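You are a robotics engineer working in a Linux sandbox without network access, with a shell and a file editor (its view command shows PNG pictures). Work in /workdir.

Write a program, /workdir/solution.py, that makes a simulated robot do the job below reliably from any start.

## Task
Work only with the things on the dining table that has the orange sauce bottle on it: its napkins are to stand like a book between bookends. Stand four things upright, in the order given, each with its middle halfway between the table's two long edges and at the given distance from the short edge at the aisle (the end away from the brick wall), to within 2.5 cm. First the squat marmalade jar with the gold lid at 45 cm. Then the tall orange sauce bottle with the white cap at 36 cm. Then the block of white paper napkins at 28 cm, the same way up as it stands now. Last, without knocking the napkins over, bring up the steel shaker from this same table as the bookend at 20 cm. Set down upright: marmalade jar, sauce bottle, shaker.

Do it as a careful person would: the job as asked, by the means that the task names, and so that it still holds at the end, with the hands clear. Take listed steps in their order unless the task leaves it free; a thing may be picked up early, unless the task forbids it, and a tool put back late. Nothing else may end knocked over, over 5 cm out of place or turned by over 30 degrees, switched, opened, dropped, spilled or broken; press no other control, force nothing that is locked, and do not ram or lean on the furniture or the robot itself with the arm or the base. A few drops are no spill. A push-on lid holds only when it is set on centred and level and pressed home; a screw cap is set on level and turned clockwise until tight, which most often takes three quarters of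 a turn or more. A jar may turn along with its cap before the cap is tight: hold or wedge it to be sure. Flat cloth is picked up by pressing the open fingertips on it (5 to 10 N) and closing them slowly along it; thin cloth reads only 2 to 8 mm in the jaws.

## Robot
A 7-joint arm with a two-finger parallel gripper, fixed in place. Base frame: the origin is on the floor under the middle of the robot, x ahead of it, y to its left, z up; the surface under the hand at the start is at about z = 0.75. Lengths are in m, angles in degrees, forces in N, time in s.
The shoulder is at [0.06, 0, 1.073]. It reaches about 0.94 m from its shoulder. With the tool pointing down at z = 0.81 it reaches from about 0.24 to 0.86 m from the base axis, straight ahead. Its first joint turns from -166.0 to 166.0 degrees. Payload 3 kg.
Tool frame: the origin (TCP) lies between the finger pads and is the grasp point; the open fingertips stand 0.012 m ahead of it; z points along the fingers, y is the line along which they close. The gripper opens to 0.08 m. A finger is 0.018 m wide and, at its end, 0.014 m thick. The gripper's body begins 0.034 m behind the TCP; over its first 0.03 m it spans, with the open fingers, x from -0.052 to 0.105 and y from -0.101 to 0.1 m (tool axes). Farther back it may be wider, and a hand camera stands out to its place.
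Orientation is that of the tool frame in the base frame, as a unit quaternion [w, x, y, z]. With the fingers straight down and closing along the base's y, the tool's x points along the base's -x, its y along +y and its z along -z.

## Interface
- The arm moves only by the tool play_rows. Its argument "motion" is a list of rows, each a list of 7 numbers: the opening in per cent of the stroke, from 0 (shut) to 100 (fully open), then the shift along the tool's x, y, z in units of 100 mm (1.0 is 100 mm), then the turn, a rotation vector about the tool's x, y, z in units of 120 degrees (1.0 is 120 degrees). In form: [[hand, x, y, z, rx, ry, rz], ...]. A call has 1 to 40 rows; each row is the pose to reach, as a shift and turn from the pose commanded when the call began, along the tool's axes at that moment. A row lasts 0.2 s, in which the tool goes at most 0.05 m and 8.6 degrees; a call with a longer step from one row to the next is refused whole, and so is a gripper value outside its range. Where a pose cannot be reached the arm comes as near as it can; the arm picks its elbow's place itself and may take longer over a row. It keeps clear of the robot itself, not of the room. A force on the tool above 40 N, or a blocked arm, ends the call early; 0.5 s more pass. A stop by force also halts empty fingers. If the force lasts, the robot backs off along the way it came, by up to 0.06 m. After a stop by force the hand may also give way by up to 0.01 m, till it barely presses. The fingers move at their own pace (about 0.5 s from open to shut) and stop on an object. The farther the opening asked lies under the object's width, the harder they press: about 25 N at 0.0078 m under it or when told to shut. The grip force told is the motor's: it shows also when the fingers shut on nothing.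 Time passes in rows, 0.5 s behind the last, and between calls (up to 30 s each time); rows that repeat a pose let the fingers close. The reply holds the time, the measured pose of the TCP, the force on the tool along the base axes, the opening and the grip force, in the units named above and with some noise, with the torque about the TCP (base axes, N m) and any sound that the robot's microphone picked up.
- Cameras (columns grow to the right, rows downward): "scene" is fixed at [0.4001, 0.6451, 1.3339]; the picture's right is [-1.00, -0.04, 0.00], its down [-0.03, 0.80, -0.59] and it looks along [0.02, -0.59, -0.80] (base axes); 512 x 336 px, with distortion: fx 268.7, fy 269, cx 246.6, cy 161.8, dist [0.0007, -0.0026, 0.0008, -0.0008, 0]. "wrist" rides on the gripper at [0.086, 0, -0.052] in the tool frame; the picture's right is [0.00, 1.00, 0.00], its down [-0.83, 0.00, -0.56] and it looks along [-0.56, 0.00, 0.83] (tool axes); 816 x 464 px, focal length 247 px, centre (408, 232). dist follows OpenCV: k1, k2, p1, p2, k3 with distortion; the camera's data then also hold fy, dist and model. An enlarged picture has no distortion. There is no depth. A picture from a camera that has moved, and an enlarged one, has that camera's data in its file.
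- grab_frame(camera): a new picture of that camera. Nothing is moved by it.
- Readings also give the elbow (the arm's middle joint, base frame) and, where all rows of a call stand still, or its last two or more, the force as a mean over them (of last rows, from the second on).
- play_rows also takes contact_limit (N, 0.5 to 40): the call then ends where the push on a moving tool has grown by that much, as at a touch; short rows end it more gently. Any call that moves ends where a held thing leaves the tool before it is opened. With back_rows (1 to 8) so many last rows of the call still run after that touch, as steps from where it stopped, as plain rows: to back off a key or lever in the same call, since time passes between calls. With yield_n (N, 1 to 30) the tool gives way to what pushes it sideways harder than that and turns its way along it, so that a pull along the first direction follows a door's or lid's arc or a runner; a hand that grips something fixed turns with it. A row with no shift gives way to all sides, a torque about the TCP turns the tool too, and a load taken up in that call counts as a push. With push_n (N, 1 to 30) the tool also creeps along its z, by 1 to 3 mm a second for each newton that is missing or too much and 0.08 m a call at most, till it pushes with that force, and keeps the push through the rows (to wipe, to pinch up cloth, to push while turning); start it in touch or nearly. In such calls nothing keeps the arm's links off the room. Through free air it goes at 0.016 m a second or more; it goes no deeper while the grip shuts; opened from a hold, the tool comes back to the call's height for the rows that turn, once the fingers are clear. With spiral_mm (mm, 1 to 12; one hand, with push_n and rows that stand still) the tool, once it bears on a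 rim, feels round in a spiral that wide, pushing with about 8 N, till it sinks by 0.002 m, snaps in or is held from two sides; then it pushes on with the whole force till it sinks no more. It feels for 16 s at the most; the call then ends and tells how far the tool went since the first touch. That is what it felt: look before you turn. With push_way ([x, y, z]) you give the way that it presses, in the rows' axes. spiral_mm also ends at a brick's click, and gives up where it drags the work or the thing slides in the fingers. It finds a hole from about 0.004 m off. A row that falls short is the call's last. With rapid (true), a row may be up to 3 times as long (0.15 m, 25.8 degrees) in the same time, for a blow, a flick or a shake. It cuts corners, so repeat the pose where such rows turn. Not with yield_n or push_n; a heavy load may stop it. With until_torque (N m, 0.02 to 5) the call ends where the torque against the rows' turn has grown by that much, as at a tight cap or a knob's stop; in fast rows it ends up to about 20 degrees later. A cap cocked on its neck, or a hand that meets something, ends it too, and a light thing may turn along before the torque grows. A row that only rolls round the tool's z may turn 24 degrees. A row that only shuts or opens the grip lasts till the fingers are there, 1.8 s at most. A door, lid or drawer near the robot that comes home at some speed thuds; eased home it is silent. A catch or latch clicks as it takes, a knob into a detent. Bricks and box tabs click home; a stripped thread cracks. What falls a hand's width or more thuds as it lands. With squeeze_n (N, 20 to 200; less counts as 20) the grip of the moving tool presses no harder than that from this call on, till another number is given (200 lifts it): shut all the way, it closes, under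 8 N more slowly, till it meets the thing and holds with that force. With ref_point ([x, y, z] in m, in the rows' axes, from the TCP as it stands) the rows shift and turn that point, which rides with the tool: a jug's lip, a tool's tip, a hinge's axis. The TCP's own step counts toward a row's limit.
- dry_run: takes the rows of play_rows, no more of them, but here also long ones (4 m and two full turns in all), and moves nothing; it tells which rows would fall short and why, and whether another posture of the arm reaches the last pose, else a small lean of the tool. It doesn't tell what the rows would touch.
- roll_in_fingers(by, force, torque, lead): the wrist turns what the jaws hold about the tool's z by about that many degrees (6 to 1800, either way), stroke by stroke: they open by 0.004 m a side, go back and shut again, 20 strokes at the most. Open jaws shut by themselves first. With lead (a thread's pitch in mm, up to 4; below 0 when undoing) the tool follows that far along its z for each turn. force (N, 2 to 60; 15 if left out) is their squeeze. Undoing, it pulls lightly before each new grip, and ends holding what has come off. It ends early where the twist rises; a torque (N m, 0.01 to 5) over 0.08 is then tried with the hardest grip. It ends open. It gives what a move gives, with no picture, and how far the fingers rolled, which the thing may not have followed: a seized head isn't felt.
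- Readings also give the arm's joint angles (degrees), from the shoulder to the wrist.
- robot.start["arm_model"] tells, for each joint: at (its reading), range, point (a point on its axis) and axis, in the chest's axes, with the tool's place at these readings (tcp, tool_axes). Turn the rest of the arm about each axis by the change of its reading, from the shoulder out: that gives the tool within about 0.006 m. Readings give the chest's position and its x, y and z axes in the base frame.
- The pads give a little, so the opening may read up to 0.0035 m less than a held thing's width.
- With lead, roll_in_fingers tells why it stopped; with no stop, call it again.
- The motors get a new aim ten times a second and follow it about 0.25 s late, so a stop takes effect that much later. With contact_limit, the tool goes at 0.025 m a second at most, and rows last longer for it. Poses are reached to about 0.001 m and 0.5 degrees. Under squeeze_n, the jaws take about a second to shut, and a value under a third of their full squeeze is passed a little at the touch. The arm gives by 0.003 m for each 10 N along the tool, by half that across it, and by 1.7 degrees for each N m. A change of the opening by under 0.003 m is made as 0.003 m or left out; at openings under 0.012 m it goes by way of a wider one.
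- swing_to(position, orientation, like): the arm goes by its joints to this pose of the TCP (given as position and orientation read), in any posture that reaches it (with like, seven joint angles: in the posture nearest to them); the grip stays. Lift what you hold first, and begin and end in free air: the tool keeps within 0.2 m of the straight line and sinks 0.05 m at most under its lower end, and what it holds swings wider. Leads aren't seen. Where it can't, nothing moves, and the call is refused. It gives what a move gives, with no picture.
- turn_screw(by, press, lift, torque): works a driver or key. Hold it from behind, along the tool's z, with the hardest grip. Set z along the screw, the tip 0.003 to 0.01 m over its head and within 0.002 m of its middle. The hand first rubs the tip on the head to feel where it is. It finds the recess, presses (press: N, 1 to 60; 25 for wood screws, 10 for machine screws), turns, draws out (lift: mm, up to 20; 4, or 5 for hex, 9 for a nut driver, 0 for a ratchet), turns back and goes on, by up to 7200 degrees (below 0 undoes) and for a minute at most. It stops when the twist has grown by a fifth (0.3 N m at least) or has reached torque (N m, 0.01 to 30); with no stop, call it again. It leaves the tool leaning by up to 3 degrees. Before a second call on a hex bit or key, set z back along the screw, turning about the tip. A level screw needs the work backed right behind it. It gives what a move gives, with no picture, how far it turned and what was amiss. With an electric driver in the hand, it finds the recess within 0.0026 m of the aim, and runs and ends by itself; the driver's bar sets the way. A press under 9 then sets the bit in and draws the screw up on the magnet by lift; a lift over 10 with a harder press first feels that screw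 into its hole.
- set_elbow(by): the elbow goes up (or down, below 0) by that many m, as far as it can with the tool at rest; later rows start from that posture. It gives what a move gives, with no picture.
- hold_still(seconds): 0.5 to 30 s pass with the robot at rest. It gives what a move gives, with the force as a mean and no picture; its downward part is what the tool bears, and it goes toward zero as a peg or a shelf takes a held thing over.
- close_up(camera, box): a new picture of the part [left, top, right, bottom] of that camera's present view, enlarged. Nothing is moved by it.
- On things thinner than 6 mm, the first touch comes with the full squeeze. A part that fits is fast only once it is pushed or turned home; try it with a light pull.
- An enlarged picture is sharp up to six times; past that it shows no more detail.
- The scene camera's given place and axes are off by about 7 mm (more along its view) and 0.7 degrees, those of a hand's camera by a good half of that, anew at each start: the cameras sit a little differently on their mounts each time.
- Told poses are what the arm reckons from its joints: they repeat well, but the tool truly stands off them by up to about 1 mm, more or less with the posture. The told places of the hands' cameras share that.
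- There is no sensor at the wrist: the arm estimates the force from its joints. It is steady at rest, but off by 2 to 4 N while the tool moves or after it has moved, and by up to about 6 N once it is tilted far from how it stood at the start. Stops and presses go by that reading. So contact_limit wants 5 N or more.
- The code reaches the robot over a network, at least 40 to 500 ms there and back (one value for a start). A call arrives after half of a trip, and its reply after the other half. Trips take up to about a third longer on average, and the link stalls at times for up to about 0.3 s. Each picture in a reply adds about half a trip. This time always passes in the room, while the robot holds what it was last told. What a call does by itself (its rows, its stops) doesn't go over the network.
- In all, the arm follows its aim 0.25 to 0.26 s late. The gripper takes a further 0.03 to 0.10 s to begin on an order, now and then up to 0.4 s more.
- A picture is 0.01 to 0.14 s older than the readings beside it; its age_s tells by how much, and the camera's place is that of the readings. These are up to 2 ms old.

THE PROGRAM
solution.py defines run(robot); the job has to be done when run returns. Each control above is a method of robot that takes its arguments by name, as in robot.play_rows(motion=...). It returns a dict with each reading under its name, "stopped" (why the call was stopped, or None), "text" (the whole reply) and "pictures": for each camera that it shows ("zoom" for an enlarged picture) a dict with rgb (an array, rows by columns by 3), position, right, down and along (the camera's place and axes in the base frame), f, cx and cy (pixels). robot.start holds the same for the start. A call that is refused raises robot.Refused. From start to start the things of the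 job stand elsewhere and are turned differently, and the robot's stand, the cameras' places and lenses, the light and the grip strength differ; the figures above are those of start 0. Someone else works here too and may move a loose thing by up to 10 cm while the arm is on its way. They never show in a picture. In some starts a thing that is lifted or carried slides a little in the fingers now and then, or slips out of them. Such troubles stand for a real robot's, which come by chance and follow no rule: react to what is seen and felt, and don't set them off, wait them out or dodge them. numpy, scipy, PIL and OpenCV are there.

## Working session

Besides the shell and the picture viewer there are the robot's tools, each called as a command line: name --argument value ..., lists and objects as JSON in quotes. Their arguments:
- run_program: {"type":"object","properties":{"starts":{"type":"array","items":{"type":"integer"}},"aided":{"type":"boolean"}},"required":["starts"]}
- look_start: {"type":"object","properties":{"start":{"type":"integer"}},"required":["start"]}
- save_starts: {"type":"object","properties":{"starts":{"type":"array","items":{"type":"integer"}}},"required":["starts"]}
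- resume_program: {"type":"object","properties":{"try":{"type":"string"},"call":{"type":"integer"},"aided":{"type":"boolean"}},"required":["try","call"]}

Start 0 reads:
time: 0.0
position: [0.2214, 0.4021, 1.0135]
orientation: [0.0, -0.001, 1.0, 0.0]
contact_force: [0.0, 0.0, 0.0]
wrist_torque: [0.0, 0.0, 0.0]
grip_width: 0.0802
grip_force: 0.0
joint angles: [67.8, -15.4, 0.4, 144.7, 0.1, 50.7, 68.0]
elbow: [0.0581, -0.0041, 1.4]
chest position: [-0.0, 0.0001, 1.0729]
chest axes: [[1.0, -0.0002, 0.0], [0.0002, 1.0, 0.0], [0.0, 0.0, 1.0]]
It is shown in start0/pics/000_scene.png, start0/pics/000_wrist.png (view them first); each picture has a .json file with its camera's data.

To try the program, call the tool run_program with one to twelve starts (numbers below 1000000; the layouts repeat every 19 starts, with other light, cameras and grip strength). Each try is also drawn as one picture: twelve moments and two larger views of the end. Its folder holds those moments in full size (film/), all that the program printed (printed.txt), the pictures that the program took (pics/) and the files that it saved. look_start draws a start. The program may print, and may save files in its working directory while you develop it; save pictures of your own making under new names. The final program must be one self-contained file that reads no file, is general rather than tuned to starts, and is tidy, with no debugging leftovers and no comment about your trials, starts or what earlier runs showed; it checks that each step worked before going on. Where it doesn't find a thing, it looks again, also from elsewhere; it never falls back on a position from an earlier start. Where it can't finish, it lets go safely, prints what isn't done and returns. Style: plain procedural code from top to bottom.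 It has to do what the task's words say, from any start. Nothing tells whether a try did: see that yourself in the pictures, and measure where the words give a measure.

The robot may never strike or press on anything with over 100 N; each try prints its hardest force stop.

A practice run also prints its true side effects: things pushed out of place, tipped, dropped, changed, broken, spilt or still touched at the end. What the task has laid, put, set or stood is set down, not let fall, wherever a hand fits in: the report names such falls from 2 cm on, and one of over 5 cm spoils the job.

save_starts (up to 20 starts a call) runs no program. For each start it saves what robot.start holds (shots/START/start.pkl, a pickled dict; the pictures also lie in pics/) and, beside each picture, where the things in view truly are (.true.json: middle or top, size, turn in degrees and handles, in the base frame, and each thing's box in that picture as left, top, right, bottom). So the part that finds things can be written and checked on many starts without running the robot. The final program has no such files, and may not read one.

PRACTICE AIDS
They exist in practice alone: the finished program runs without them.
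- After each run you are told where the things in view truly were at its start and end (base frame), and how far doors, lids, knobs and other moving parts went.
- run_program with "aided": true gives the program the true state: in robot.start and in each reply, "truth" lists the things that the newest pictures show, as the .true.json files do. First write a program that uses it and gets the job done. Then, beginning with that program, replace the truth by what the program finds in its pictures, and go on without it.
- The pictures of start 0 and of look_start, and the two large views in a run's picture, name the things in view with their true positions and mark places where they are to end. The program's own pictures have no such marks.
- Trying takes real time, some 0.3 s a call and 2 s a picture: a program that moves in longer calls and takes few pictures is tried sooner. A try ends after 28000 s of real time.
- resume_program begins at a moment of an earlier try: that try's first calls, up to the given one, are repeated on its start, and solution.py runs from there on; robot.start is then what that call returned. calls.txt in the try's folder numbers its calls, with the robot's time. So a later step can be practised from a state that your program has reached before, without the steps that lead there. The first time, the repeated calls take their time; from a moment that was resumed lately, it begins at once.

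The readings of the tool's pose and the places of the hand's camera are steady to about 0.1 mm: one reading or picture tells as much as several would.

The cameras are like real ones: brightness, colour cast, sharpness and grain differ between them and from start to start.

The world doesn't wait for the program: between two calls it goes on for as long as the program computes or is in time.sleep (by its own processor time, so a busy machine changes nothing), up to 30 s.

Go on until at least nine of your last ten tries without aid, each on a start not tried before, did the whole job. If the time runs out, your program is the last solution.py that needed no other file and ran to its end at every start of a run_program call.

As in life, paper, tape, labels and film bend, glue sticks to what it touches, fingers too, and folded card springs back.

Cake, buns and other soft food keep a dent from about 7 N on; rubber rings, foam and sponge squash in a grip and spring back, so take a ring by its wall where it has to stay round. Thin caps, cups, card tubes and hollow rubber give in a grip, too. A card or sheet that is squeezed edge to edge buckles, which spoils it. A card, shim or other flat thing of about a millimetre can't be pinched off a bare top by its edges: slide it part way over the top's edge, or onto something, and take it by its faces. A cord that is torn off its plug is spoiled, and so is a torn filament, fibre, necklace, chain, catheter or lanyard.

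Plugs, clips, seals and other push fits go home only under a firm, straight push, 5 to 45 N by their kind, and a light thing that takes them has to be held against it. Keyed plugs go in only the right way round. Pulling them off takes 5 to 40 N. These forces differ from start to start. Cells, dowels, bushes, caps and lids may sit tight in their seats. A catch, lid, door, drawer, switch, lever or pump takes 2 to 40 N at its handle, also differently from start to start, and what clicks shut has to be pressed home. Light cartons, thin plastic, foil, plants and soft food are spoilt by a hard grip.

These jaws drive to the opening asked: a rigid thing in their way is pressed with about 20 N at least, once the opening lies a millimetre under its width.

```bash
cd /workdir && ls -laR . | head -50 && cat start0/pics/*.json; python3 -c "import sys, numpy, scipy, cv2; print(sys.version, numpy.__version__, scipy.__version__, cv2.__version__)"; nproc; free -g
```

```text
.:
total 16
drwxr-xr-x  4 agent agent 4096 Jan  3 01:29 .
drwxr-xr-x 22 root  root  4096 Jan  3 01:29 ..
drwxr-xr-x  2 agent agent 4096 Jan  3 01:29 pics
drwxr-xr-x  3 agent agent 4096 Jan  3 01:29 start0

./pics:
total 8
drwxr-xr-x 2 agent agent 4096 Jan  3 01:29 .
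drwxr-xr-x 4 agent agent 4096 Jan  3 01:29 ..

./start0:
total 12
drwxr-xr-x 3 agent agent 4096 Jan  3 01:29 .
drwxr-xr-x 4 agent agent 4096 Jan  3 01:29 ..
drwxr-xr-x 2 agent agent 4096 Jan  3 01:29 pics

./start0/pics:
total 956
drwxr-xr-x 2 agent agent   4096 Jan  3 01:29 .
drwxr-xr-x 3 agent agent   4096 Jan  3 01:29 ..
-rw-r--r-- 1 agent agent    278 Jan  1  1970 000_scene.json
-rw-r--r-- 1 agent agent 323740 Jan  1  1970 000_scene.png
-rw-r--r-- 1 agent agent    195 Jan  1  1970 000_wrist.json
-rw-r--r-- 1 agent agent 633303 Jan  1  1970 000_wrist.png
{"position": [0.4001, 0.6451, 1.3339], "right": [-0.9994, -0.0356, 0.0], "down": [-0.0286, 0.8033, -0.5948], "along": [0.0212, -0.5945, -0.8038], "f": 268.7, "cx": 246.6, "cy": 161.8, "fy": 269.0, "dist": [0.0007, -0.0026, 0.0008, -0.0008, 0], "model": "radial", "age_s": 0.063}{"position": [0.1347, 0.4021, 1.0656], "right": [0.0008, 1.0, -0.0002], "down": [0.8272, -0.0006, 0.562], "along": [0.562, -0.0006, -0.8272], "f": 247.0, "cx": 408.0, "cy": 232.0, "age_s": 0.028}3.13.15 (main, Aug  5 2026, 12:25:43) [GCC 15.3.0] 2.3.5 1.16.1 4.12.0
2
               total        used        free      shared  buff/cache   available
Mem:               3           0           3           0           0           3
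Swap:              0           0           0
```

View /workdir/start0/pics/000_scene.png

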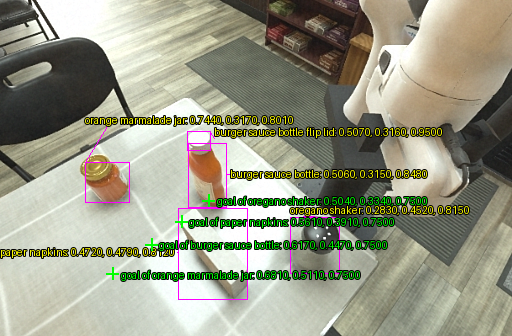

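View /workdir/start0/pics/000_wrist.png

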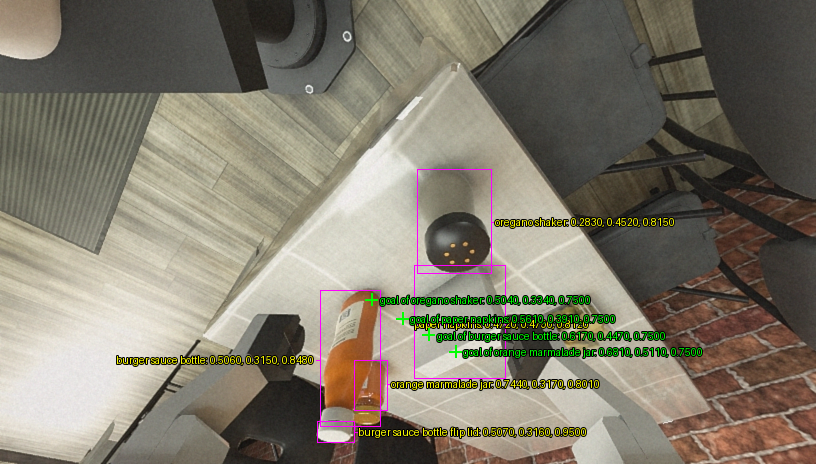

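save_starts --starts '[0,1,2,3,4,5,6,7,8,9,10,11,12,13,14,15,16,17,18]'

```text
shots/0: start.pkl, pics/000_scene.true.json, pics/000_wrist.true.json
shots/1: start.pkl, pics/000_scene.true.json, pics/000_wrist.true.json
shots/2: start.pkl, pics/000_scene.true.json, pics/000_wrist.true.json
shots/3: start.pkl, pics/000_scene.true.json, pics/000_wrist.true.json
shots/4: start.pkl, pics/000_scene.true.json, pics/000_wrist.true.json
shots/5: start.pkl, pics/000_scene.true.json, pics/000_wrist.true.json
shots/6: start.pkl, pics/000_scene.true.json, pics/000_wrist.true.json
shots/7: start.pkl, pics/000_scene.true.json, pics/000_wrist.true.json
shots/8: start.pkl, pics/000_scene.true.json, pics/000_wrist.true.json
shots/9: start.pkl, pics/000_scene.true.json, pics/000_wrist.true.json
shots/10: start.pkl, pics/000_scene.true.json, pics/000_wrist.true.json
shots/11: start.pkl, pics/000_scene.true.json, pics/000_wrist.true.json
shots/12: start.pkl, pics/000_scene.true.json, pics/000_wrist.true.json
shots/13: start.pkl, pics/000_scene.true.json, pics/000_wrist.true.json
shots/14: start.pkl, pics/000_scene.true.json, pics/000_wrist.true.json
shots/15: start.pkl, pics/000_scene.true.json, pics/000_wrist.true.json
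shots/16: start.pkl, pics/000_scene.true.json, pics/000_wrist.true.json
shots/17: start.pkl, pics/000_scene.true.json, pics/000_wrist.true.json
shots/18: start.pkl, pics/000_scene.true.json, pics/000_wrist.true.json
```

```bash
cd /workdir && ls -R shots/0; cat shots/0/pics/*.true.json; python3 -c "
import pickle
s=pickle.load(open('shots/0/start.pkl','rb'))
for k,v in s.items():
    if k=='pictures':
        for c,p in v.items():
            print(c,{kk:(vv if kk!='rgb' else vv.shape) for kk,vv in p.items()})
    else: print(k,repr(v))
"
```

```text
shots/0:
pics
start.pkl

shots/0/pics:
000_scene.json
000_scene.png
000_scene.true.json
000_wrist.json
000_wrist.png
000_wrist.true.json
{"time_s": 0.0, "things": [{"name": "orange marmalade jar", "centre": [0.744, 0.317, 0.801], "size": [0.072, 0.072, 0.103], "yaw": 17.0, "tilt": 0, "foot_top_z": [0.75, 0.853], "box": [85, 162, 129, 202]}, {"name": "second dining table", "top": [0.806, 0.636, 0.75], "size": [1.12, 0.6], "yaw": 45.0}, {"name": "burger sauce bottle", "centre": [0.506, 0.315, 0.848], "size": [0.082, 0.052, 0.195], "yaw": 135.0, "tilt": 0, "foot_top_z": [0.75, 0.945], "box": [188, 143, 226, 207]}, {"name": "paper napkins", "centre": [0.472, 0.479, 0.812], "size": [0.147, 0.037, 0.124], "yaw": 135.0, "tilt": 0, "foot_top_z": [0.75, 0.874], "box": [178, 208, 247, 299]}, {"name": "oregano shaker", "centre": [0.283, 0.452, 0.815], "size": [0.074, 0.074, 0.13], "yaw": 45.0, "tilt": 0, "foot_top_z": [0.75, 0.88], "box": [290, 217, 339, 273]}, {"name": "burger sauce bottle flip lid", "centre": [0.507, 0.316, 0.95], "handles": [[0.522, 0.331, 0.947]], "moves": "turns", "axis": [0.71, -0.71, 0.0], "pivot": [0.492, 0.301, 0.947], "now": -0.0, "shut_open": [0.0, 150.0], "box": [187, 131, 210, 150]}]}{"time_s": 0.0, "things":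 [{"name": "orange marmalade jar", "centre": [0.744, 0.317, 0.801], "size": [0.072, 0.072, 0.103], "yaw": 17.0, "tilt": 0, "foot_top_z": [0.75, 0.853], "box": [354, 360, 387, 410]}, {"name": "second dining table", "top": [0.806, 0.636, 0.75], "size": [1.12, 0.6], "yaw": 45.0}, {"name": "burger sauce bottle", "centre": [0.506, 0.315, 0.848], "size": [0.082, 0.052, 0.195], "yaw": 135.0, "tilt": 0, "foot_top_z": [0.75, 0.945], "box": [320, 290, 380, 426]}, {"name": "paper napkins", "centre": [0.472, 0.479, 0.812], "size": [0.147, 0.037, 0.124], "yaw": 135.0, "tilt": 0, "foot_top_z": [0.75, 0.874], "box": [414, 265, 505, 378]}, {"name": "oregano shaker", "centre": [0.283, 0.452, 0.815], "size": [0.074, 0.074, 0.13], "yaw": 45.0, "tilt": 0, "foot_top_z": [0.75, 0.88], "box": [417, 169, 491, 273]}, {"name": "burger sauce bottle flip lid", "centre": [0.507, 0.316, 0.95], "handles": [[0.522, 0.331, 0.947]], "moves": "turns", "axis": [0.71, -0.71, 0.0], "pivot": [0.492, 0.301, 0.947], "now": -0.0, "shut_open": [0.0, 150.0], "box": [317, 421, 354, 442]}]}stopped None
text 'time: 0.0\nposition: [0.2214, 0.4021, 1.0135]\norientation: [0.0, -0.001, 1.0, 0.0]\ncontact_force: [0.0, 0.0, 0.0]\nwrist_torque: [0.0, 0.0, 0.0]\ngrip_width: 0.0802\ngrip_force: 0.0\njoint angles: [67.8, -15.4, 0.4, 144.7, 0.1, 50.7, 68.0]\nelbow: [0.0581, -0.0041, 1.4]\nchest position: [-0.0, 0.0001, 1.0729]\nchest axes: [[1.0, -0.0002, 0.0], [0.0002, 1.0, 0.0], [0.0, 0.0, 1.0]]'
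time 0.0
position [0.2214, 0.4021, 1.0135]
orientation [0.0, -0.001, 1.0, 0.0]
contact_force [0.0, 0.0, 0.0]
wrist_torque [0.0, 0.0, 0.0]
grip_width 0.0802
grip_force 0.0
joint angles [67.8, -15.4, 0.4, 144.7, 0.1, 50.7, 68.0]
elbow [0.0581, -0.0041, 1.4]
chest position [-0.0, 0.0001, 1.0729]
chest axes [[1.0, -0.0002, 0.0], [0.0002, 1.0, 0.0], [0.0, 0.0, 1.0]]
scene {'position': array([0.4001, 0.6451, 1.3339]), 'right': array([-0.9994, -0.0356,  0.    ]), 'down': array([-0.0286,  0.8033, -0.5948]), 'along': array([ 0.0212, -0.5945, -0.8038]), 'f': 268.7, 'cx': 246.6, 'cy': 161.8, 'fy': 269.0, 'dist': array([ 0.0007, -0.0026,  0.0008, -0.0008,  0.    ]), 'model': 'radial', 'age_s': 0.063, 'rgb': (336, 512, 3)}
wrist {'position': array([0.1347, 0.4021, 1.0656]), 'right': array([ 8.e-04,  1.e+00, -2.e-04]), 'down': array([ 8.272e-01, -6.000e-04,  5.620e-01]), 'along': array([ 5.620e-01, -6.000e-04, -8.272e-01]), 'f': 247.0, 'cx': 408.0, 'cy': 232.0, 'age_s': 0.028, 'rgb': (464, 816, 3)}
arm_model {'at': [67.77, -15.4, 0.37, 144.65, 0.12, 50.72, 67.97], 'range': [[-164.0, 164.0], [-99.0, 99.0], [-164.0, 164.0], [6.0, 174.0], [-164.0, 164.0], [-33.0, 179.0], [-209.0, 119.0]], 'point': [[0.06, 0.0, 0.0], [0.06, 0.0, 0.0], [0.0282, -0.0777, 0.3046], [0.0578, -0.0039, 0.3266], [0.1883, 0.3204, 0.1475], [0.1883, 0.3204, 0.1475], [0.2213, 0.4021, 0.0405]], 'axis': [[0.0, 0.0, 1.0], [-0.9257, 0.3783, 0.0], [-0.1005, -0.2459, 0.9641], [-0.928, 0.3725, -0.0017], [0.2895, 0.7182, -0.6327], [-0.9276, 0.3737, -0.0001], [0.0003, 0.0003, -1.0]], 'slides': [False, False, False, False, False, False, False], 'tcp': [0.2213, 0.4021, -0.0595], 'tool_axes': [[-1.0, -0.0016, -0.0003], [-0.0016, 1.0, 0.0003], [0.0003, 0.0003, -1.0]]}
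```

```bash
cd /workdir && cat > /tmp/sum.py <<'E'
import pickle, json, numpy as np, sys
for i in map(int,sys.argv[1:]):
    s=pickle.load(open(f'shots/{i}/start.pkl','rb'))
    T={}
    for c in ('scene','wrist'):
        for t in json.load(open(f'shots/{i}/pics/000_{c}.true.json'))['things']:
            T.setdefault(t['name'],dict(t,seen=''))['seen']+=c[0]
    print('==',i,s['position'],s['orientation'],s['joint angles'],'cam',s['scene']['position'],s['scene']['along'],s['scene']['f'],s['scene'].get('dist'), s['wrist']['f'], s['wrist'].get('dist'))
    tb=T.get('second dining table')
    for n,t in T.items():
        if 'centre' in t and tb:
            a=np.radians(tb['yaw']);u=np.array([np.cos(a),np.sin(a)]);v=np.array([-u[1],u[0]])
            d=np.array(t['centre'][:2])-tb['top'][:2]
            print('   ',n,t['centre'],t.get('size'),t.get('yaw'),t['seen'],'uv %.3f %.3f'%(d@u+.56,d@v), 'relyaw', None if 'yaw' not in t else (t['yaw']-tb['yaw']+90)%180-90)
        else: print('   ',t)
E
python3 /tmp/sum.py $(seq 0 18)
```

```text
Traceback (most recent call last):
  File "/tmp/sum.py", line 8, in <module>
    print('==',i,s['position'],s['orientation'],s['joint angles'],'cam',s['scene']['position'],s['scene']['along'],s['scene']['f'],s['scene'].get('dist'), s['wrist']['f'], s['wrist'].get('dist'))
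                                                                        ~^^^^^^^^^
KeyError: 'scene'
```

```bash
cd /workdir && mkdir -p dev && cat > /tmp/mont.py <<'E'
import pickle, numpy as np, cv2
S=[pickle.load(open(f'shots/{i}/start.pkl','rb')) for i in range(19)]
def mont(ims,cols):
    while len(ims)%cols: ims.append(np.zeros_like(ims[0]))
    return np.vstack([np.hstack(ims[i:i+cols]) for i in range(0,len(ims),cols)])
def lab(im,t):
    im=np.ascontiguousarray(im[:,:,::-1]); cv2.putText(im,t,(5,25),0,0.9,(0,0,255),2); return im
cv2.imwrite('dev/sc_a.png',mont([lab(s['scene']['rgb'],str(i)) for i,s in enumerate(S)][:9],3))
cv2.imwrite('dev/sc_b.png',mont([lab(s['scene']['rgb'],str(i)) for i,s in enumerate(S)][9:],3))
cv2.imwrite('dev/wr_a.png',mont([lab(s['wrist']['rgb'],str(i)) for i,s in enumerate(S)][:6],2))
cv2.imwrite('dev/wr_b.png',mont([lab(s['wrist']['rgb'],str(i)) for i,s in enumerate(S)][6:12],2))
E
python3 /tmp/mont.py
```

```text
Traceback (most recent call last):
  File "/tmp/mont.py", line 8, in <module>
    cv2.imwrite('dev/sc_a.png',mont([lab(s['scene']['rgb'],str(i)) for i,s in enumerate(S)][:9],3))
                                         ~^^^^^^^^^
KeyError: 'scene'
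```

View /workdir/dev/sc_a.png

```text
The path /workdir/dev/sc_a.png does not exist. Please provide a valid path.
```

View /workdir/dev/sc_b.png

```text
The path /workdir/dev/sc_b.png does not exist. Please provide a valid path.
```

```bash
cd /workdir && sed -i "s/s\['scene'\]/s['pictures']['scene']/g; s/s\['wrist'\]/s['pictures']['wrist']/g" /tmp/sum.py /tmp/mont.py && python3 /tmp/sum.py $(seq 0 18) | cut -c1-260; python3 /tmp/mont.py
```

```text
== 0 [0.2214, 0.4021, 1.0135] [0.0, -0.001, 1.0, 0.0] [67.8, -15.4, 0.4, 144.7, 0.1, 50.7, 68.0] cam [0.4001 0.6451 1.3339] [ 0.0212 -0.5945 -0.8038] 268.7 [ 0.0007 -0.0026  0.0008 -0.0008  0.    ] 247.0 None
    orange marmalade jar [0.744, 0.317, 0.801] [0.072, 0.072, 0.103] 17.0 sw uv 0.291 -0.182 relyaw -28.0
    {'name': 'second dining table', 'top': [0.806, 0.636, 0.75], 'size': [1.12, 0.6], 'yaw': 45.0, 'seen': 'sw'}
    burger sauce bottle [0.506, 0.315, 0.848] [0.082, 0.052, 0.195] 135.0 sw uv 0.121 -0.015 relyaw -90.0
    paper napkins [0.472, 0.479, 0.812] [0.147, 0.037, 0.124] 135.0 sw uv 0.213 0.125 relyaw -90.0
    oregano shaker [0.283, 0.452, 0.815] [0.074, 0.074, 0.13] 45.0 sw uv 0.060 0.240 relyaw 0.0
    burger sauce bottle flip lid [0.507, 0.316, 0.95] None None sw uv 0.122 -0.015 relyaw None
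== 1 [0.3953, 0.2658, 1.0625] [0.0, 0.001, 1.0, 0.0] [37.6, -20.1, 0.7, 141.4, 0.3, 58.7, 38.2] cam [0.7765 0.7511 2.0607] [-0.1056 -0.1245 -0.9866] 246.4 [ 0.0007 -0.0026  0.0008 -0.0008  0.    ] 247.0 None
    orange marmalade jar [0.693, 0.334, 0.801] [0.072, 0.072, 0.103] -159.0 sw uv 0.316 -0.183 relyaw -24.0
    {'name': 'second dining table', 'top': [0.736, 0.636, 0.75], 'size': [1.12, 0.6], 'yaw': 45.0, 'seen': 'sw'}
    burger sauce bottle [0.625, 0.239, 0.848] [0.082, 0.052, 0.195] 135.0 sw uv 0.201 -0.202 relyaw -90.0
    paper napkins [0.368, 0.551, 0.812] [0.147, 0.037, 0.124] 135.0 sw uv 0.240 0.200 relyaw -90.0
    oregano shaker [0.212, 0.453, 0.815] [0.074, 0.074, 0.13] 45.0 sw uv 0.060 0.241 relyaw 0.0
    burger sauce bottle flip lid [0.625, 0.239, 0.95] None None sw uv 0.201 -0.202 relyaw None
    lid [0.693, 0.334, 0.849] [0.061, 0.061, 0.014] -159.0 sw uv 0.316 -0.183 relyaw -24.0
== 2 [0.1588, 0.4324, 1.0331] [0.0, 0.0, 1.0, 0.0] [77.1, -15.2, 0.1, 141.3, 0.0, 54.0, 77.1] cam [0.4245 0.6105 2.0205] [ 0.1504 -0.0109 -0.9886] 413.5 [ 0.0007 -0.0026  0.0008 -0.0008  0.    ] 247.0 None
    orange marmalade jar [0.603, 0.394, 0.801] [0.072, 0.072, 0.103] 48.0 sw uv 0.245 -0.028 relyaw 3.0
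    {'name': 'second dining table', 'top': [0.806, 0.636, 0.75], 'size': [1.12, 0.6], 'yaw': 45.0, 'seen': 'sw'}
    burger sauce bottle [0.634, 0.197, 0.848] [0.082, 0.052, 0.195] 135.0 sw uv 0.128 -0.189 relyaw -90.0
    paper napkins [0.486, 0.521, 0.812] [0.147, 0.037, 0.124] 135.0 sw uv 0.252 0.145 relyaw -90.0
    oregano shaker [0.283, 0.452, 0.815] [0.074, 0.074, 0.13] 45.0 sw uv 0.060 0.240 relyaw 0.0
== 3 [0.3885, 0.2901, 1.0449] [-0.001, 0.0, 1.0, 0.0] [41.4, -17.0, 0.1, 141.2, 0.1, 55.9, 41.4] cam [0.4754 0.572  2.0532] [ 0.0662  0.0254 -0.9975] 325.3 [ 0.0007 -0.0026  0.0008 -0.0008  0.    ] 247.0 None
    orange marmalade jar [0.574, 0.441, 0.801] [0.072, 0.072, 0.103] 114.0 sw uv 0.308 -0.024 relyaw 69.0
    {'name': 'second dining table', 'top': [0.735, 0.636, 0.75], 'size': [1.12, 0.6], 'yaw': 45.0, 'seen': 'sw'}
    burger sauce bottle [0.501, 0.173, 0.848] [0.082, 0.052, 0.195] 135.0 sw uv 0.067 -0.162 relyaw -90.0
    paper napkins [0.424, 0.436, 0.812] [0.147, 0.037, 0.124] 135.0 sw uv 0.199 0.078 relyaw -90.0
    oregano shaker [0.212, 0.453, 0.815] [0.074, 0.074, 0.13] 45.0 sw uv 0.061 0.240 relyaw 0.0
    burger sauce bottle flip lid [0.502, 0.173, 0.95] None None sw uv 0.068 -0.163 relyaw None
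    lid [0.574, 0.441, 0.849] [0.061, 0.061, 0.014] 114.0 sw uv 0.308 -0.024 relyaw 69.0
== 4 [0.319, 0.46, 1.0726] [0.0, 0.0, 1.0, 0.0] [60.3, -3.3, 0.3, 122.3, 0.0, 61.0, 60.6] cam [ 0.2202 -0.4939  1.4951] [ 0.0154  0.7472 -0.6644] 244.7 [ 0.0007 -0.0026  0.0008 -0.0008  0.    ] 247.0 None
    orange marmalade jar [0.648, 0.393, 0.801] [0.072, 0.072, 0.103] -44.0 sw uv 0.326 -0.060 relyaw -89.0
    {'name': 'second dining table', 'top': [0.771, 0.601, 0.75], 'size': [1.12, 0.6], 'yaw': 45.0, 'seen': 'sw'}
    burger sauce bottle [0.482, 0.284, 0.848] [0.082, 0.052, 0.195] 135.0 sw uv 0.131 -0.020 relyaw -90.0
    paper napkins [0.425, 0.426, 0.812] [0.147, 0.037, 0.124] 135.0 sw uv 0.192 0.121 relyaw -90.0
    oregano shaker [0.247, 0.417, 0.815] [0.074, 0.074, 0.13] 45.0 sw uv 0.059 0.240 relyaw 0.0
    burger sauce bottle flip lid [0.482, 0.284, 0.95] None None sw uv 0.131 -0.020 relyaw None
    lid [0.648, 0.393, 0.849] [0.061, 0.061, 0.014] -45.0 sw uv 0.326 -0.060 relyaw -90.0
    fruit box [0.516, 0.686, 0.78] [0.106, 0.106, 0.06] 45.0 sw uv 0.440 0.240 relyaw 0.0
== 5 [0.5088, -0.1508, 1.0834] [0.0, 0.0, 1.0, 0.0] [5.4, -14.3, -22.7, 131.4, -6.2, 62.0, -13.7] cam [ 0.3658 -0.8774  1.5505] [ 0.2944  0.6528 -0.698 ] 462.7 [ 0.0007 -0.0026  0.0008 -0.0008  0.    ] 247.0 None
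    orange marmalade jar [0.704, -0.169, 0.801] [0.072, 0.072, 0.103] -13.0 sw uv 0.244 -0.049 relyaw -13.0
    {'name': 'second dining table', 'top': [1.02, -0.12, 0.75], 'size': [1.12, 0.6], 'yaw': 0.0, 'seen': 'sw'}
    burger sauce bottle [0.561, -0.306, 0.848] [0.082, 0.052, 0.195] 90.0 sw uv 0.101 -0.186 relyaw -90.0
    paper napkins [0.699, 0.017, 0.812] [0.147, 0.037, 0.124] 90.0 sw uv 0.239 0.137 relyaw -90.0
    oregano shaker [0.52, 0.12, 0.815] [0.074, 0.074, 0.13] 0.0 sw uv 0.060 0.240 relyaw 0.0
    burger sauce bottle flip lid [0.561, -0.306, 0.95] None None sw uv 0.101 -0.186 relyaw None
    lid [0.704, -0.169, 0.849] [0.061, 0.061, 0.014] -13.0 sw uv 0.244 -0.049 relyaw -13.0
== 6 [0.4754, 0.0972, 1.0257] [0.0, 0.0, 1.0, 0.0] [12.2, -17.6, 1.0, 144.8, 0.4, 52.8, 12.9] cam [ 1.2495 -0.5071  1.705 ] [-0.4432  0.6669 -0.5991] 462.7 [ 0.0007 -0.0026  0.0008 -0.0008  0.    ] 247.0 None
    orange marmalade jar [0.623, 0.337, 0.801] [0.072, 0.072, 0.103] 22.0 sw uv 0.269 -0.182 relyaw -23.0
    {'name': 'second dining table', 'top': [0.7, 0.672, 0.75], 'size': [1.12, 0.6], 'yaw': 45.0, 'seen': 'sw'}
    burger sauce bottle [0.372, 0.256, 0.848] [0.082, 0.052, 0.195] 135.0 sw uv 0.034 -0.062 relyaw -90.0
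    paper napkins [0.435, 0.374, 0.812] [0.147, 0.037, 0.124] 135.0 sw uv 0.162 -0.023 relyaw -90.0
    oregano shaker [0.177, 0.488, 0.815] [0.074, 0.074, 0.13] 45.0 sw uv 0.060 0.240 relyaw 0.0
    burger sauce bottle flip lid [0.372, 0.256, 0.95] None None sw uv 0.034 -0.062 relyaw None
    lid [0.623, 0.337, 0.849] [0.061, 0.061, 0.014] 22.0 sw uv 0.269 -0.182 relyaw -23.0
== 7 [0.3275, 0.4102, 0.9942] [0.0, 0.0, 1.0, 0.0] [55.5, -4.1, 1.4, 135.7, 0.1, 48.5, 56.8] cam [0.3406 0.684  2.0223] [ 0.1743 -0.0892 -0.9806] 377.9 [ 0.0007 -0.0026  0.0008 -0.0008  0.    ] 247.0 None
    orange marmalade jar [0.621, 0.257, 0.801] [0.072, 0.072, 0.103] -124.0 sw uv 0.261 -0.187 relyaw 11.0
    {'name': 'second dining table', 'top': [0.7, 0.601, 0.75], 'size': [1.12, 0.6], 'yaw': 45.0, 'seen': 'sw'}
    burger sauce bottle [0.433, 0.26, 0.848] [0.082, 0.052, 0.195] 135.0 sw uv 0.130 -0.052 relyaw -90.0
    paper napkins [0.388, 0.407, 0.812] [0.147, 0.037, 0.124] 135.0 sw uv 0.202 0.083 relyaw -90.0
    oregano shaker [0.177, 0.417, 0.815] [0.074, 0.074, 0.13] 45.0 sw uv 0.060 0.240 relyaw 0.0
    burger sauce bottle flip lid [0.433, 0.26, 0.95] None None sw uv 0.130 -0.052 relyaw None
    lid [0.621, 0.257, 0.849] [0.061, 0.061, 0.014] -124.0 sw uv 0.261 -0.187 relyaw 11.0
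    fruit box [0.445, 0.686, 0.78] [0.106, 0.106, 0.06] 45.0 sw uv 0.440 0.240 relyaw 0.0
== 8 [0.315, 0.4624, 1.077] [0.0, 0.0, 1.0, 0.0] [59.7, -3.5, 1.4, 121.8, 0.1, 61.7, 61.1] cam [-0.1453  1.0342  1.4977] [ 0.7181 -0.4105 -0.5619] 340.5 [ 0.0007 -0.0026  0.0008 -0.0008  0.    ] 247.0 None
    orange marmalade jar [0.745, 0.385, 0.801] [0.072, 0.072, 0.103] -42.0 sw uv 0.389 -0.134 relyaw -87.0
    {'name': 'second dining table', 'top': [0.771, 0.601, 0.75], 'size': [1.12, 0.6], 'yaw': 45.0, 'seen': 'sw'}
    burger sauce bottle [0.558, 0.138, 0.848] [0.082, 0.052, 0.195] 135.0 sw uv 0.082 -0.177 relyaw -90.0
    paper napkins [0.431, 0.4, 0.812] [0.147, 0.037, 0.124] 135.0 sw uv 0.177 0.098 relyaw -90.0
    oregano shaker [0.247, 0.417, 0.815] [0.074, 0.074, 0.13] 45.0 sw uv 0.059 0.240 relyaw 0.0
    fruit box [0.516, 0.686, 0.78] [0.106, 0.106, 0.06] 45.0 sw uv 0.440 0.240 relyaw 0.0
    burger sauce bottle flip lid [0.558, 0.138, 0.95] None None sw uv 0.082 -0.177 relyaw None
== 9 [0.3838, 0.2955, 1.0055] [0.0, 0.0, 1.0, -0.001] [42.1, -13.7, 0.3, 144.3, 0.0, 49.5, 42.4] cam [ 1.0746 -0.1889  1.7222] [-0.3602  0.4921 -0.7925] 429.7 [ 0.0007 -0.0026  0.0008 -0.0008  0.    ] 247.0 None
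    orange marmalade jar [0.749, 0.351, 0.801] [0.072, 0.072, 0.103] 40.0 sw uv 0.368 -0.161 relyaw -5.0
    {'name': 'second dining table', 'top': [0.771, 0.601, 0.75], 'size': [1.12, 0.6], 'yaw': 45.0, 'seen': 'sw'}
    burger sauce bottle [0.537, 0.219, 0.848] [0.082, 0.052, 0.195] 135.0 sw uv 0.124 -0.105 relyaw -90.0
    paper napkins [0.455, 0.405, 0.812] [0.147, 0.037, 0.124] 135.0 sw uv 0.198 0.085 relyaw -90.0
    oregano shaker [0.248, 0.417, 0.815] [0.074, 0.074, 0.13] 45.0 sw uv 0.060 0.240 relyaw 0.0
    burger sauce bottle flip lid [0.538, 0.219, 0.95] None None sw uv 0.125 -0.105 relyaw None
    lid [0.749, 0.351, 0.849] [0.061, 0.061, 0.014] 40.0 sw uv 0.368 -0.161 relyaw -5.0
== 10 [0.4207, 0.0162, 1.0381] [0.0, 0.0, 1.0, -0.001] [1.7, -31.3, 1.0, 154.4, 0.4, 56.9, 2.2] cam [0.2892 0.4384 1.9788] [ 0.2433  0.055  -0.9684] 383.7 [ 0.0007 -0.0026  0.0008 -0.0008  0.    ] 247.0 None
    orange marmalade jar [0.655, 0.365, 0.801] [0.072, 0.072, 0.103] 163.0 sw uv 0.311 -0.085 relyaw -62.0
    {'name': 'second dining table', 'top': [0.771, 0.601, 0.75], 'size': [1.12, 0.6], 'yaw': 45.0, 'seen': 'sw'}
    burger sauce bottle [0.604, 0.27, 0.848] [0.082, 0.052, 0.195] 135.0 sw uv 0.208 -0.116 relyaw -90.0
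    paper napkins [0.479, 0.505, 0.812] [0.147, 0.037, 0.124] 135.0 sw uv 0.286 0.139 relyaw -90.0
    oregano shaker [0.247, 0.417, 0.815] [0.074, 0.074, 0.13] 45.0 sw uv 0.059 0.240 relyaw 0.0
    burger sauce bottle flip lid [0.604, 0.27, 0.95] None None sw uv 0.208 -0.116 relyaw None
== 11 [0.2923, 0.4564, 1.0564] [0.0, 0.0, 1.0, 0.0] [61.3, -5.1, 1.7, 126.8, 0.2, 58.3, 62.9] cam [0.5423 0.6904 2.0609] [-0.0218 -0.0757 -0.9969] 248.6 [ 0.0007 -0.0026  0.0008 -0.0008  0.    ] 247.0 None
    orange marmalade jar [0.624, 0.225, 0.801] [0.072, 0.072, 0.103] -145.0 sw uv 0.240 -0.212 relyaw -10.0
    {'name': 'second dining table', 'top': [0.7, 0.601, 0.75], 'size': [1.12, 0.6], 'yaw': 45.0, 'seen': 'sw'}
    burger sauce bottle [0.522, 0.297, 0.848] [0.082, 0.052, 0.195] 135.0 sw uv 0.219 -0.089 relyaw -90.0
    paper napkins [0.396, 0.508, 0.812] [0.147, 0.037, 0.124] 135.0 sw uv 0.279 0.149 relyaw -90.0
    oregano shaker [0.177, 0.417, 0.815] [0.074, 0.074, 0.13] 45.0 sw uv 0.060 0.240 relyaw 0.0
    burger sauce bottle flip lid [0.522, 0.297, 0.95] None None sw uv 0.219 -0.089 relyaw None
    fruit box [0.446, 0.686, 0.78] [0.106, 0.106, 0.06] 45.0 sw uv 0.440 0.240 relyaw 0.0
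== 12 [0.4848, 0.0057, 1.0027] [-0.001, 0.0, 1.0, 0.0] [0.6, -15.8, 0.2, 146.8, 0.0, 49.0, 0.7] cam [0.3743 0.3407 2.0227] [ 0.1303  0.1471 -0.9805] 270.8 [ 0.0007 -0.0026  0.0008 -0.0008  0.    ] 247.0 None
    orange marmalade jar [0.72, 0.429, 0.801] [0.072, 0.072, 0.103] -130.0 sw uv 0.453 -0.185 relyaw 5.0
    {'name': 'second dining table', 'top': [0.665, 0.636, 0.75], 'size': [1.12, 0.6], 'yaw': 45.0, 'seen': 'sw'}
    burger sauce bottle [0.431, 0.325, 0.848] [0.082, 0.052, 0.195] 135.0 sw uv 0.175 -0.054 relyaw -90.0
    paper napkins [0.346, 0.462, 0.812] [0.147, 0.037, 0.124] 135.0 sw uv 0.211 0.103 relyaw -90.0
    oregano shaker [0.141, 0.453, 0.815] [0.074, 0.074, 0.13] 45.0 sw uv 0.060 0.241 relyaw 0.0
    burger sauce bottle flip lid [0.431, 0.325, 0.95] None None sw uv 0.175 -0.054 relyaw None
== 13 [0.0355, 0.4711, 1.0637] [0.0, -0.001, 1.0, -0.001] [59.6, -14.6, 31.9, 133.4, 8.9, 59.4, 85.9] cam [0.2673 0.6121 2.003 ] [ 0.1985  0.0077 -0.9801] 427.6 [ 0.0007 -0.0026  0.0008 -0.0008  0.    ] 247.0 None
    orange marmalade jar [0.753, 0.481, 0.801] [0.072, 0.072, 0.103] -157.0 sw uv 0.462 -0.173 relyaw -22.0
    {'name': 'second dining table', 'top': [0.7, 0.672, 0.75], 'size': [1.12, 0.6], 'yaw': 45.0, 'seen': 'sw'}
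    burger sauce bottle [0.576, 0.242, 0.848] [0.082, 0.052, 0.195] 135.0 sw uv 0.168 -0.216 relyaw -90.0
    paper napkins [0.367, 0.5, 0.812] [0.147, 0.037, 0.124] 135.0 sw uv 0.203 0.114 relyaw -90.0
    oregano shaker [0.177, 0.488, 0.815] [0.074, 0.074, 0.13] 45.0 sw uv 0.060 0.240 relyaw 0.0
== 14 [0.3552, 0.3865, 1.028] [0.0, 0.0, 1.0, 0.0] [52.6, -7.5, 0.1, 134.0, 0.0, 53.5, 52.6] cam [0.3703 0.6505 2.0112] [ 0.1697 -0.0474 -0.9843] 394.3 [ 0.0007 -0.0026  0.0008 -0.0008  0.    ] 247.0 None
    orange marmalade jar [0.726, 0.288, 0.801] [0.072, 0.072, 0.103] 53.0 sw uv 0.307 -0.190 relyaw 8.0
    {'name': 'second dining table', 'top': [0.771, 0.601, 0.75], 'size': [1.12, 0.6], 'yaw': 45.0, 'seen': 'sw'}
    burger sauce bottle [0.55, 0.182, 0.848] [0.082, 0.052, 0.195] 135.0 sw uv 0.107 -0.140 relyaw -90.0
    paper napkins [0.417, 0.394, 0.812] [0.147, 0.037, 0.124] 135.0 sw uv 0.163 0.104 relyaw -90.0
    oregano shaker [0.248, 0.417, 0.815] [0.074, 0.074, 0.13] 45.0 sw uv 0.060 0.240 relyaw 0.0
    burger sauce bottle flip lid [0.55, 0.183, 0.95] None None sw uv 0.108 -0.139 relyaw None
    fruit box [0.516, 0.686, 0.78] [0.106, 0.106, 0.06] 45.0 sw uv 0.440 0.240 relyaw 0.0
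    lid [0.726, 0.288, 0.849] [0.061, 0.061, 0.014] 53.0 sw uv 0.307 -0.190 relyaw 8.0
== 15 [0.4178, 0.0256, 1.0349] [0.0, 0.0, 1.0, 0.0] [4.0, -31.5, 0.1, 155.1, 0.0, 56.5, 4.1] cam [-0.0919  0.6984  1.7165] [ 0.5732 -0.1448 -0.8065] 362.5 [ 0.0007 -0.0026  0.0008 -0.0008  0.    ] 247.0 None
    orange marmalade jar [0.646, 0.446, 0.801] [0.072, 0.072, 0.103] -33.0 sw uv 0.362 -0.021 relyaw -78.0
    {'name': 'second dining table', 'top': [0.771, 0.601, 0.75], 'size': [1.12, 0.6], 'yaw': 45.0, 'seen': 'sw'}
    burger sauce bottle [0.417, 0.236, 0.848] [0.082, 0.052, 0.195] 135.0 sw uv 0.052 -0.008 relyaw -90.0
    paper napkins [0.421, 0.37, 0.812] [0.147, 0.037, 0.124] 135.0 sw uv 0.149 0.084 relyaw -90.0
    oregano shaker [0.248, 0.417, 0.815] [0.074, 0.074, 0.13] 45.0 sw uv 0.060 0.240 relyaw 0.0
    burger sauce bottle flip lid [0.417, 0.236, 0.95] None None sw uv 0.052 -0.008 relyaw None
== 16 [0.1663, 0.3401, 1.0753] [0.0, 0.0, 1.0, 0.0] [71.4, -34.8, 1.1, 151.2, 0.7, 63.5, 72.0] cam [-0.0691  0.6933  1.7501] [ 0.535  -0.0582 -0.8428] 407.7 [ 0.0007 -0.0026  0.0008 -0.0008  0.    ] 247.0 None
    orange marmalade jar [0.53, 0.38, 0.801] [0.072, 0.072, 0.103] -49.0 sw uv 0.183 -0.036 relyaw 86.0
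    {'name': 'second dining table', 'top': [0.771, 0.672, 0.75], 'size': [1.12, 0.6], 'yaw': 45.0, 'seen': 'sw'}
    burger sauce bottle [0.518, 0.284, 0.848] [0.082, 0.052, 0.195] 135.0 sw uv 0.107 -0.095 relyaw -90.0
    paper napkins [0.44, 0.486, 0.812] [0.147, 0.037, 0.124] 135.0 sw uv 0.194 0.103 relyaw -90.0
    oregano shaker [0.247, 0.488, 0.815] [0.074, 0.074, 0.13] 45.0 sw uv 0.059 0.240 relyaw 0.0
    burger sauce bottle flip lid [0.518, 0.284, 0.95] None None sw uv 0.107 -0.095 relyaw None
    lid [0.53, 0.38, 0.849] [0.061, 0.061, 0.014] -49.0 sw uv 0.183 -0.036 relyaw 86.0
== 17 [0.4352, 0.2146, 1.005] [0.0, 0.0, 1.0, 0.0] [29.4, -14.8, 0.4, 145.4, 0.2, 49.3, 29.7] cam [0.3686 0.3583 1.9818] [ 0.2576  0.1665 -0.9518] 343.2 [ 0.0007 -0.0026  0.0008 -0.0008  0.    ] 247.0 None
    orange marmalade jar [0.751, 0.433, 0.801] [0.072, 0.072, 0.103] 122.0 sw uv 0.377 -0.155 relyaw 77.0
    {'name': 'second dining table', 'top': [0.771, 0.672, 0.75], 'size': [1.12, 0.6], 'yaw': 45.0, 'seen': 'sw'}
    burger sauce bottle [0.481, 0.273, 0.848] [0.082, 0.052, 0.195] 135.0 sw uv 0.073 -0.077 relyaw -90.0
    paper napkins [0.423, 0.457, 0.812] [0.147, 0.037, 0.124] 135.0 sw uv 0.162 0.094 relyaw -90.0
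    oregano shaker [0.247, 0.488, 0.815] [0.074, 0.074, 0.13] 45.0 sw uv 0.059 0.240 relyaw 0.0
    burger sauce bottle flip lid [0.481, 0.273, 0.95] None None sw uv 0.073 -0.077 relyaw None
    lid [0.751, 0.433, 0.849] [0.061, 0.061, 0.014] 122.0 sw uv 0.377 -0.155 relyaw 77.0
== 18 [0.1115, 0.4702, 0.9908] [0.0, 0.0, 1.0, 0.0] [76.9, -6.6, 6.8, 139.0, 1.0, 47.5, 83.0] cam [-0.0642  0.7894  1.7553] [ 0.5515 -0.2253 -0.8032] 362.2 [ 0.0007 -0.0026  0.0008 -0.0008  0.    ] 247.0 None
    orange marmalade jar [0.55, 0.204, 0.801] [0.072, 0.072, 0.103] -69.0 sw uv 0.173 -0.124 relyaw 66.0
    {'name': 'second dining table', 'top': [0.736, 0.566, 0.75], 'size': [1.12, 0.6], 'yaw': 45.0, 'seen': 'sw'}
    burger sauce bottle [0.479, 0.117, 0.848] [0.082, 0.052, 0.195] 135.0 sw uv 0.061 -0.136 relyaw -90.0
    paper napkins [0.352, 0.353, 0.812] [0.147, 0.037, 0.124] 135.0 sw uv 0.138 0.121 relyaw -90.0
    oregano shaker [0.212, 0.382, 0.815] [0.074, 0.074, 0.13] 45.0 sw uv 0.059 0.240 relyaw 0.0
```

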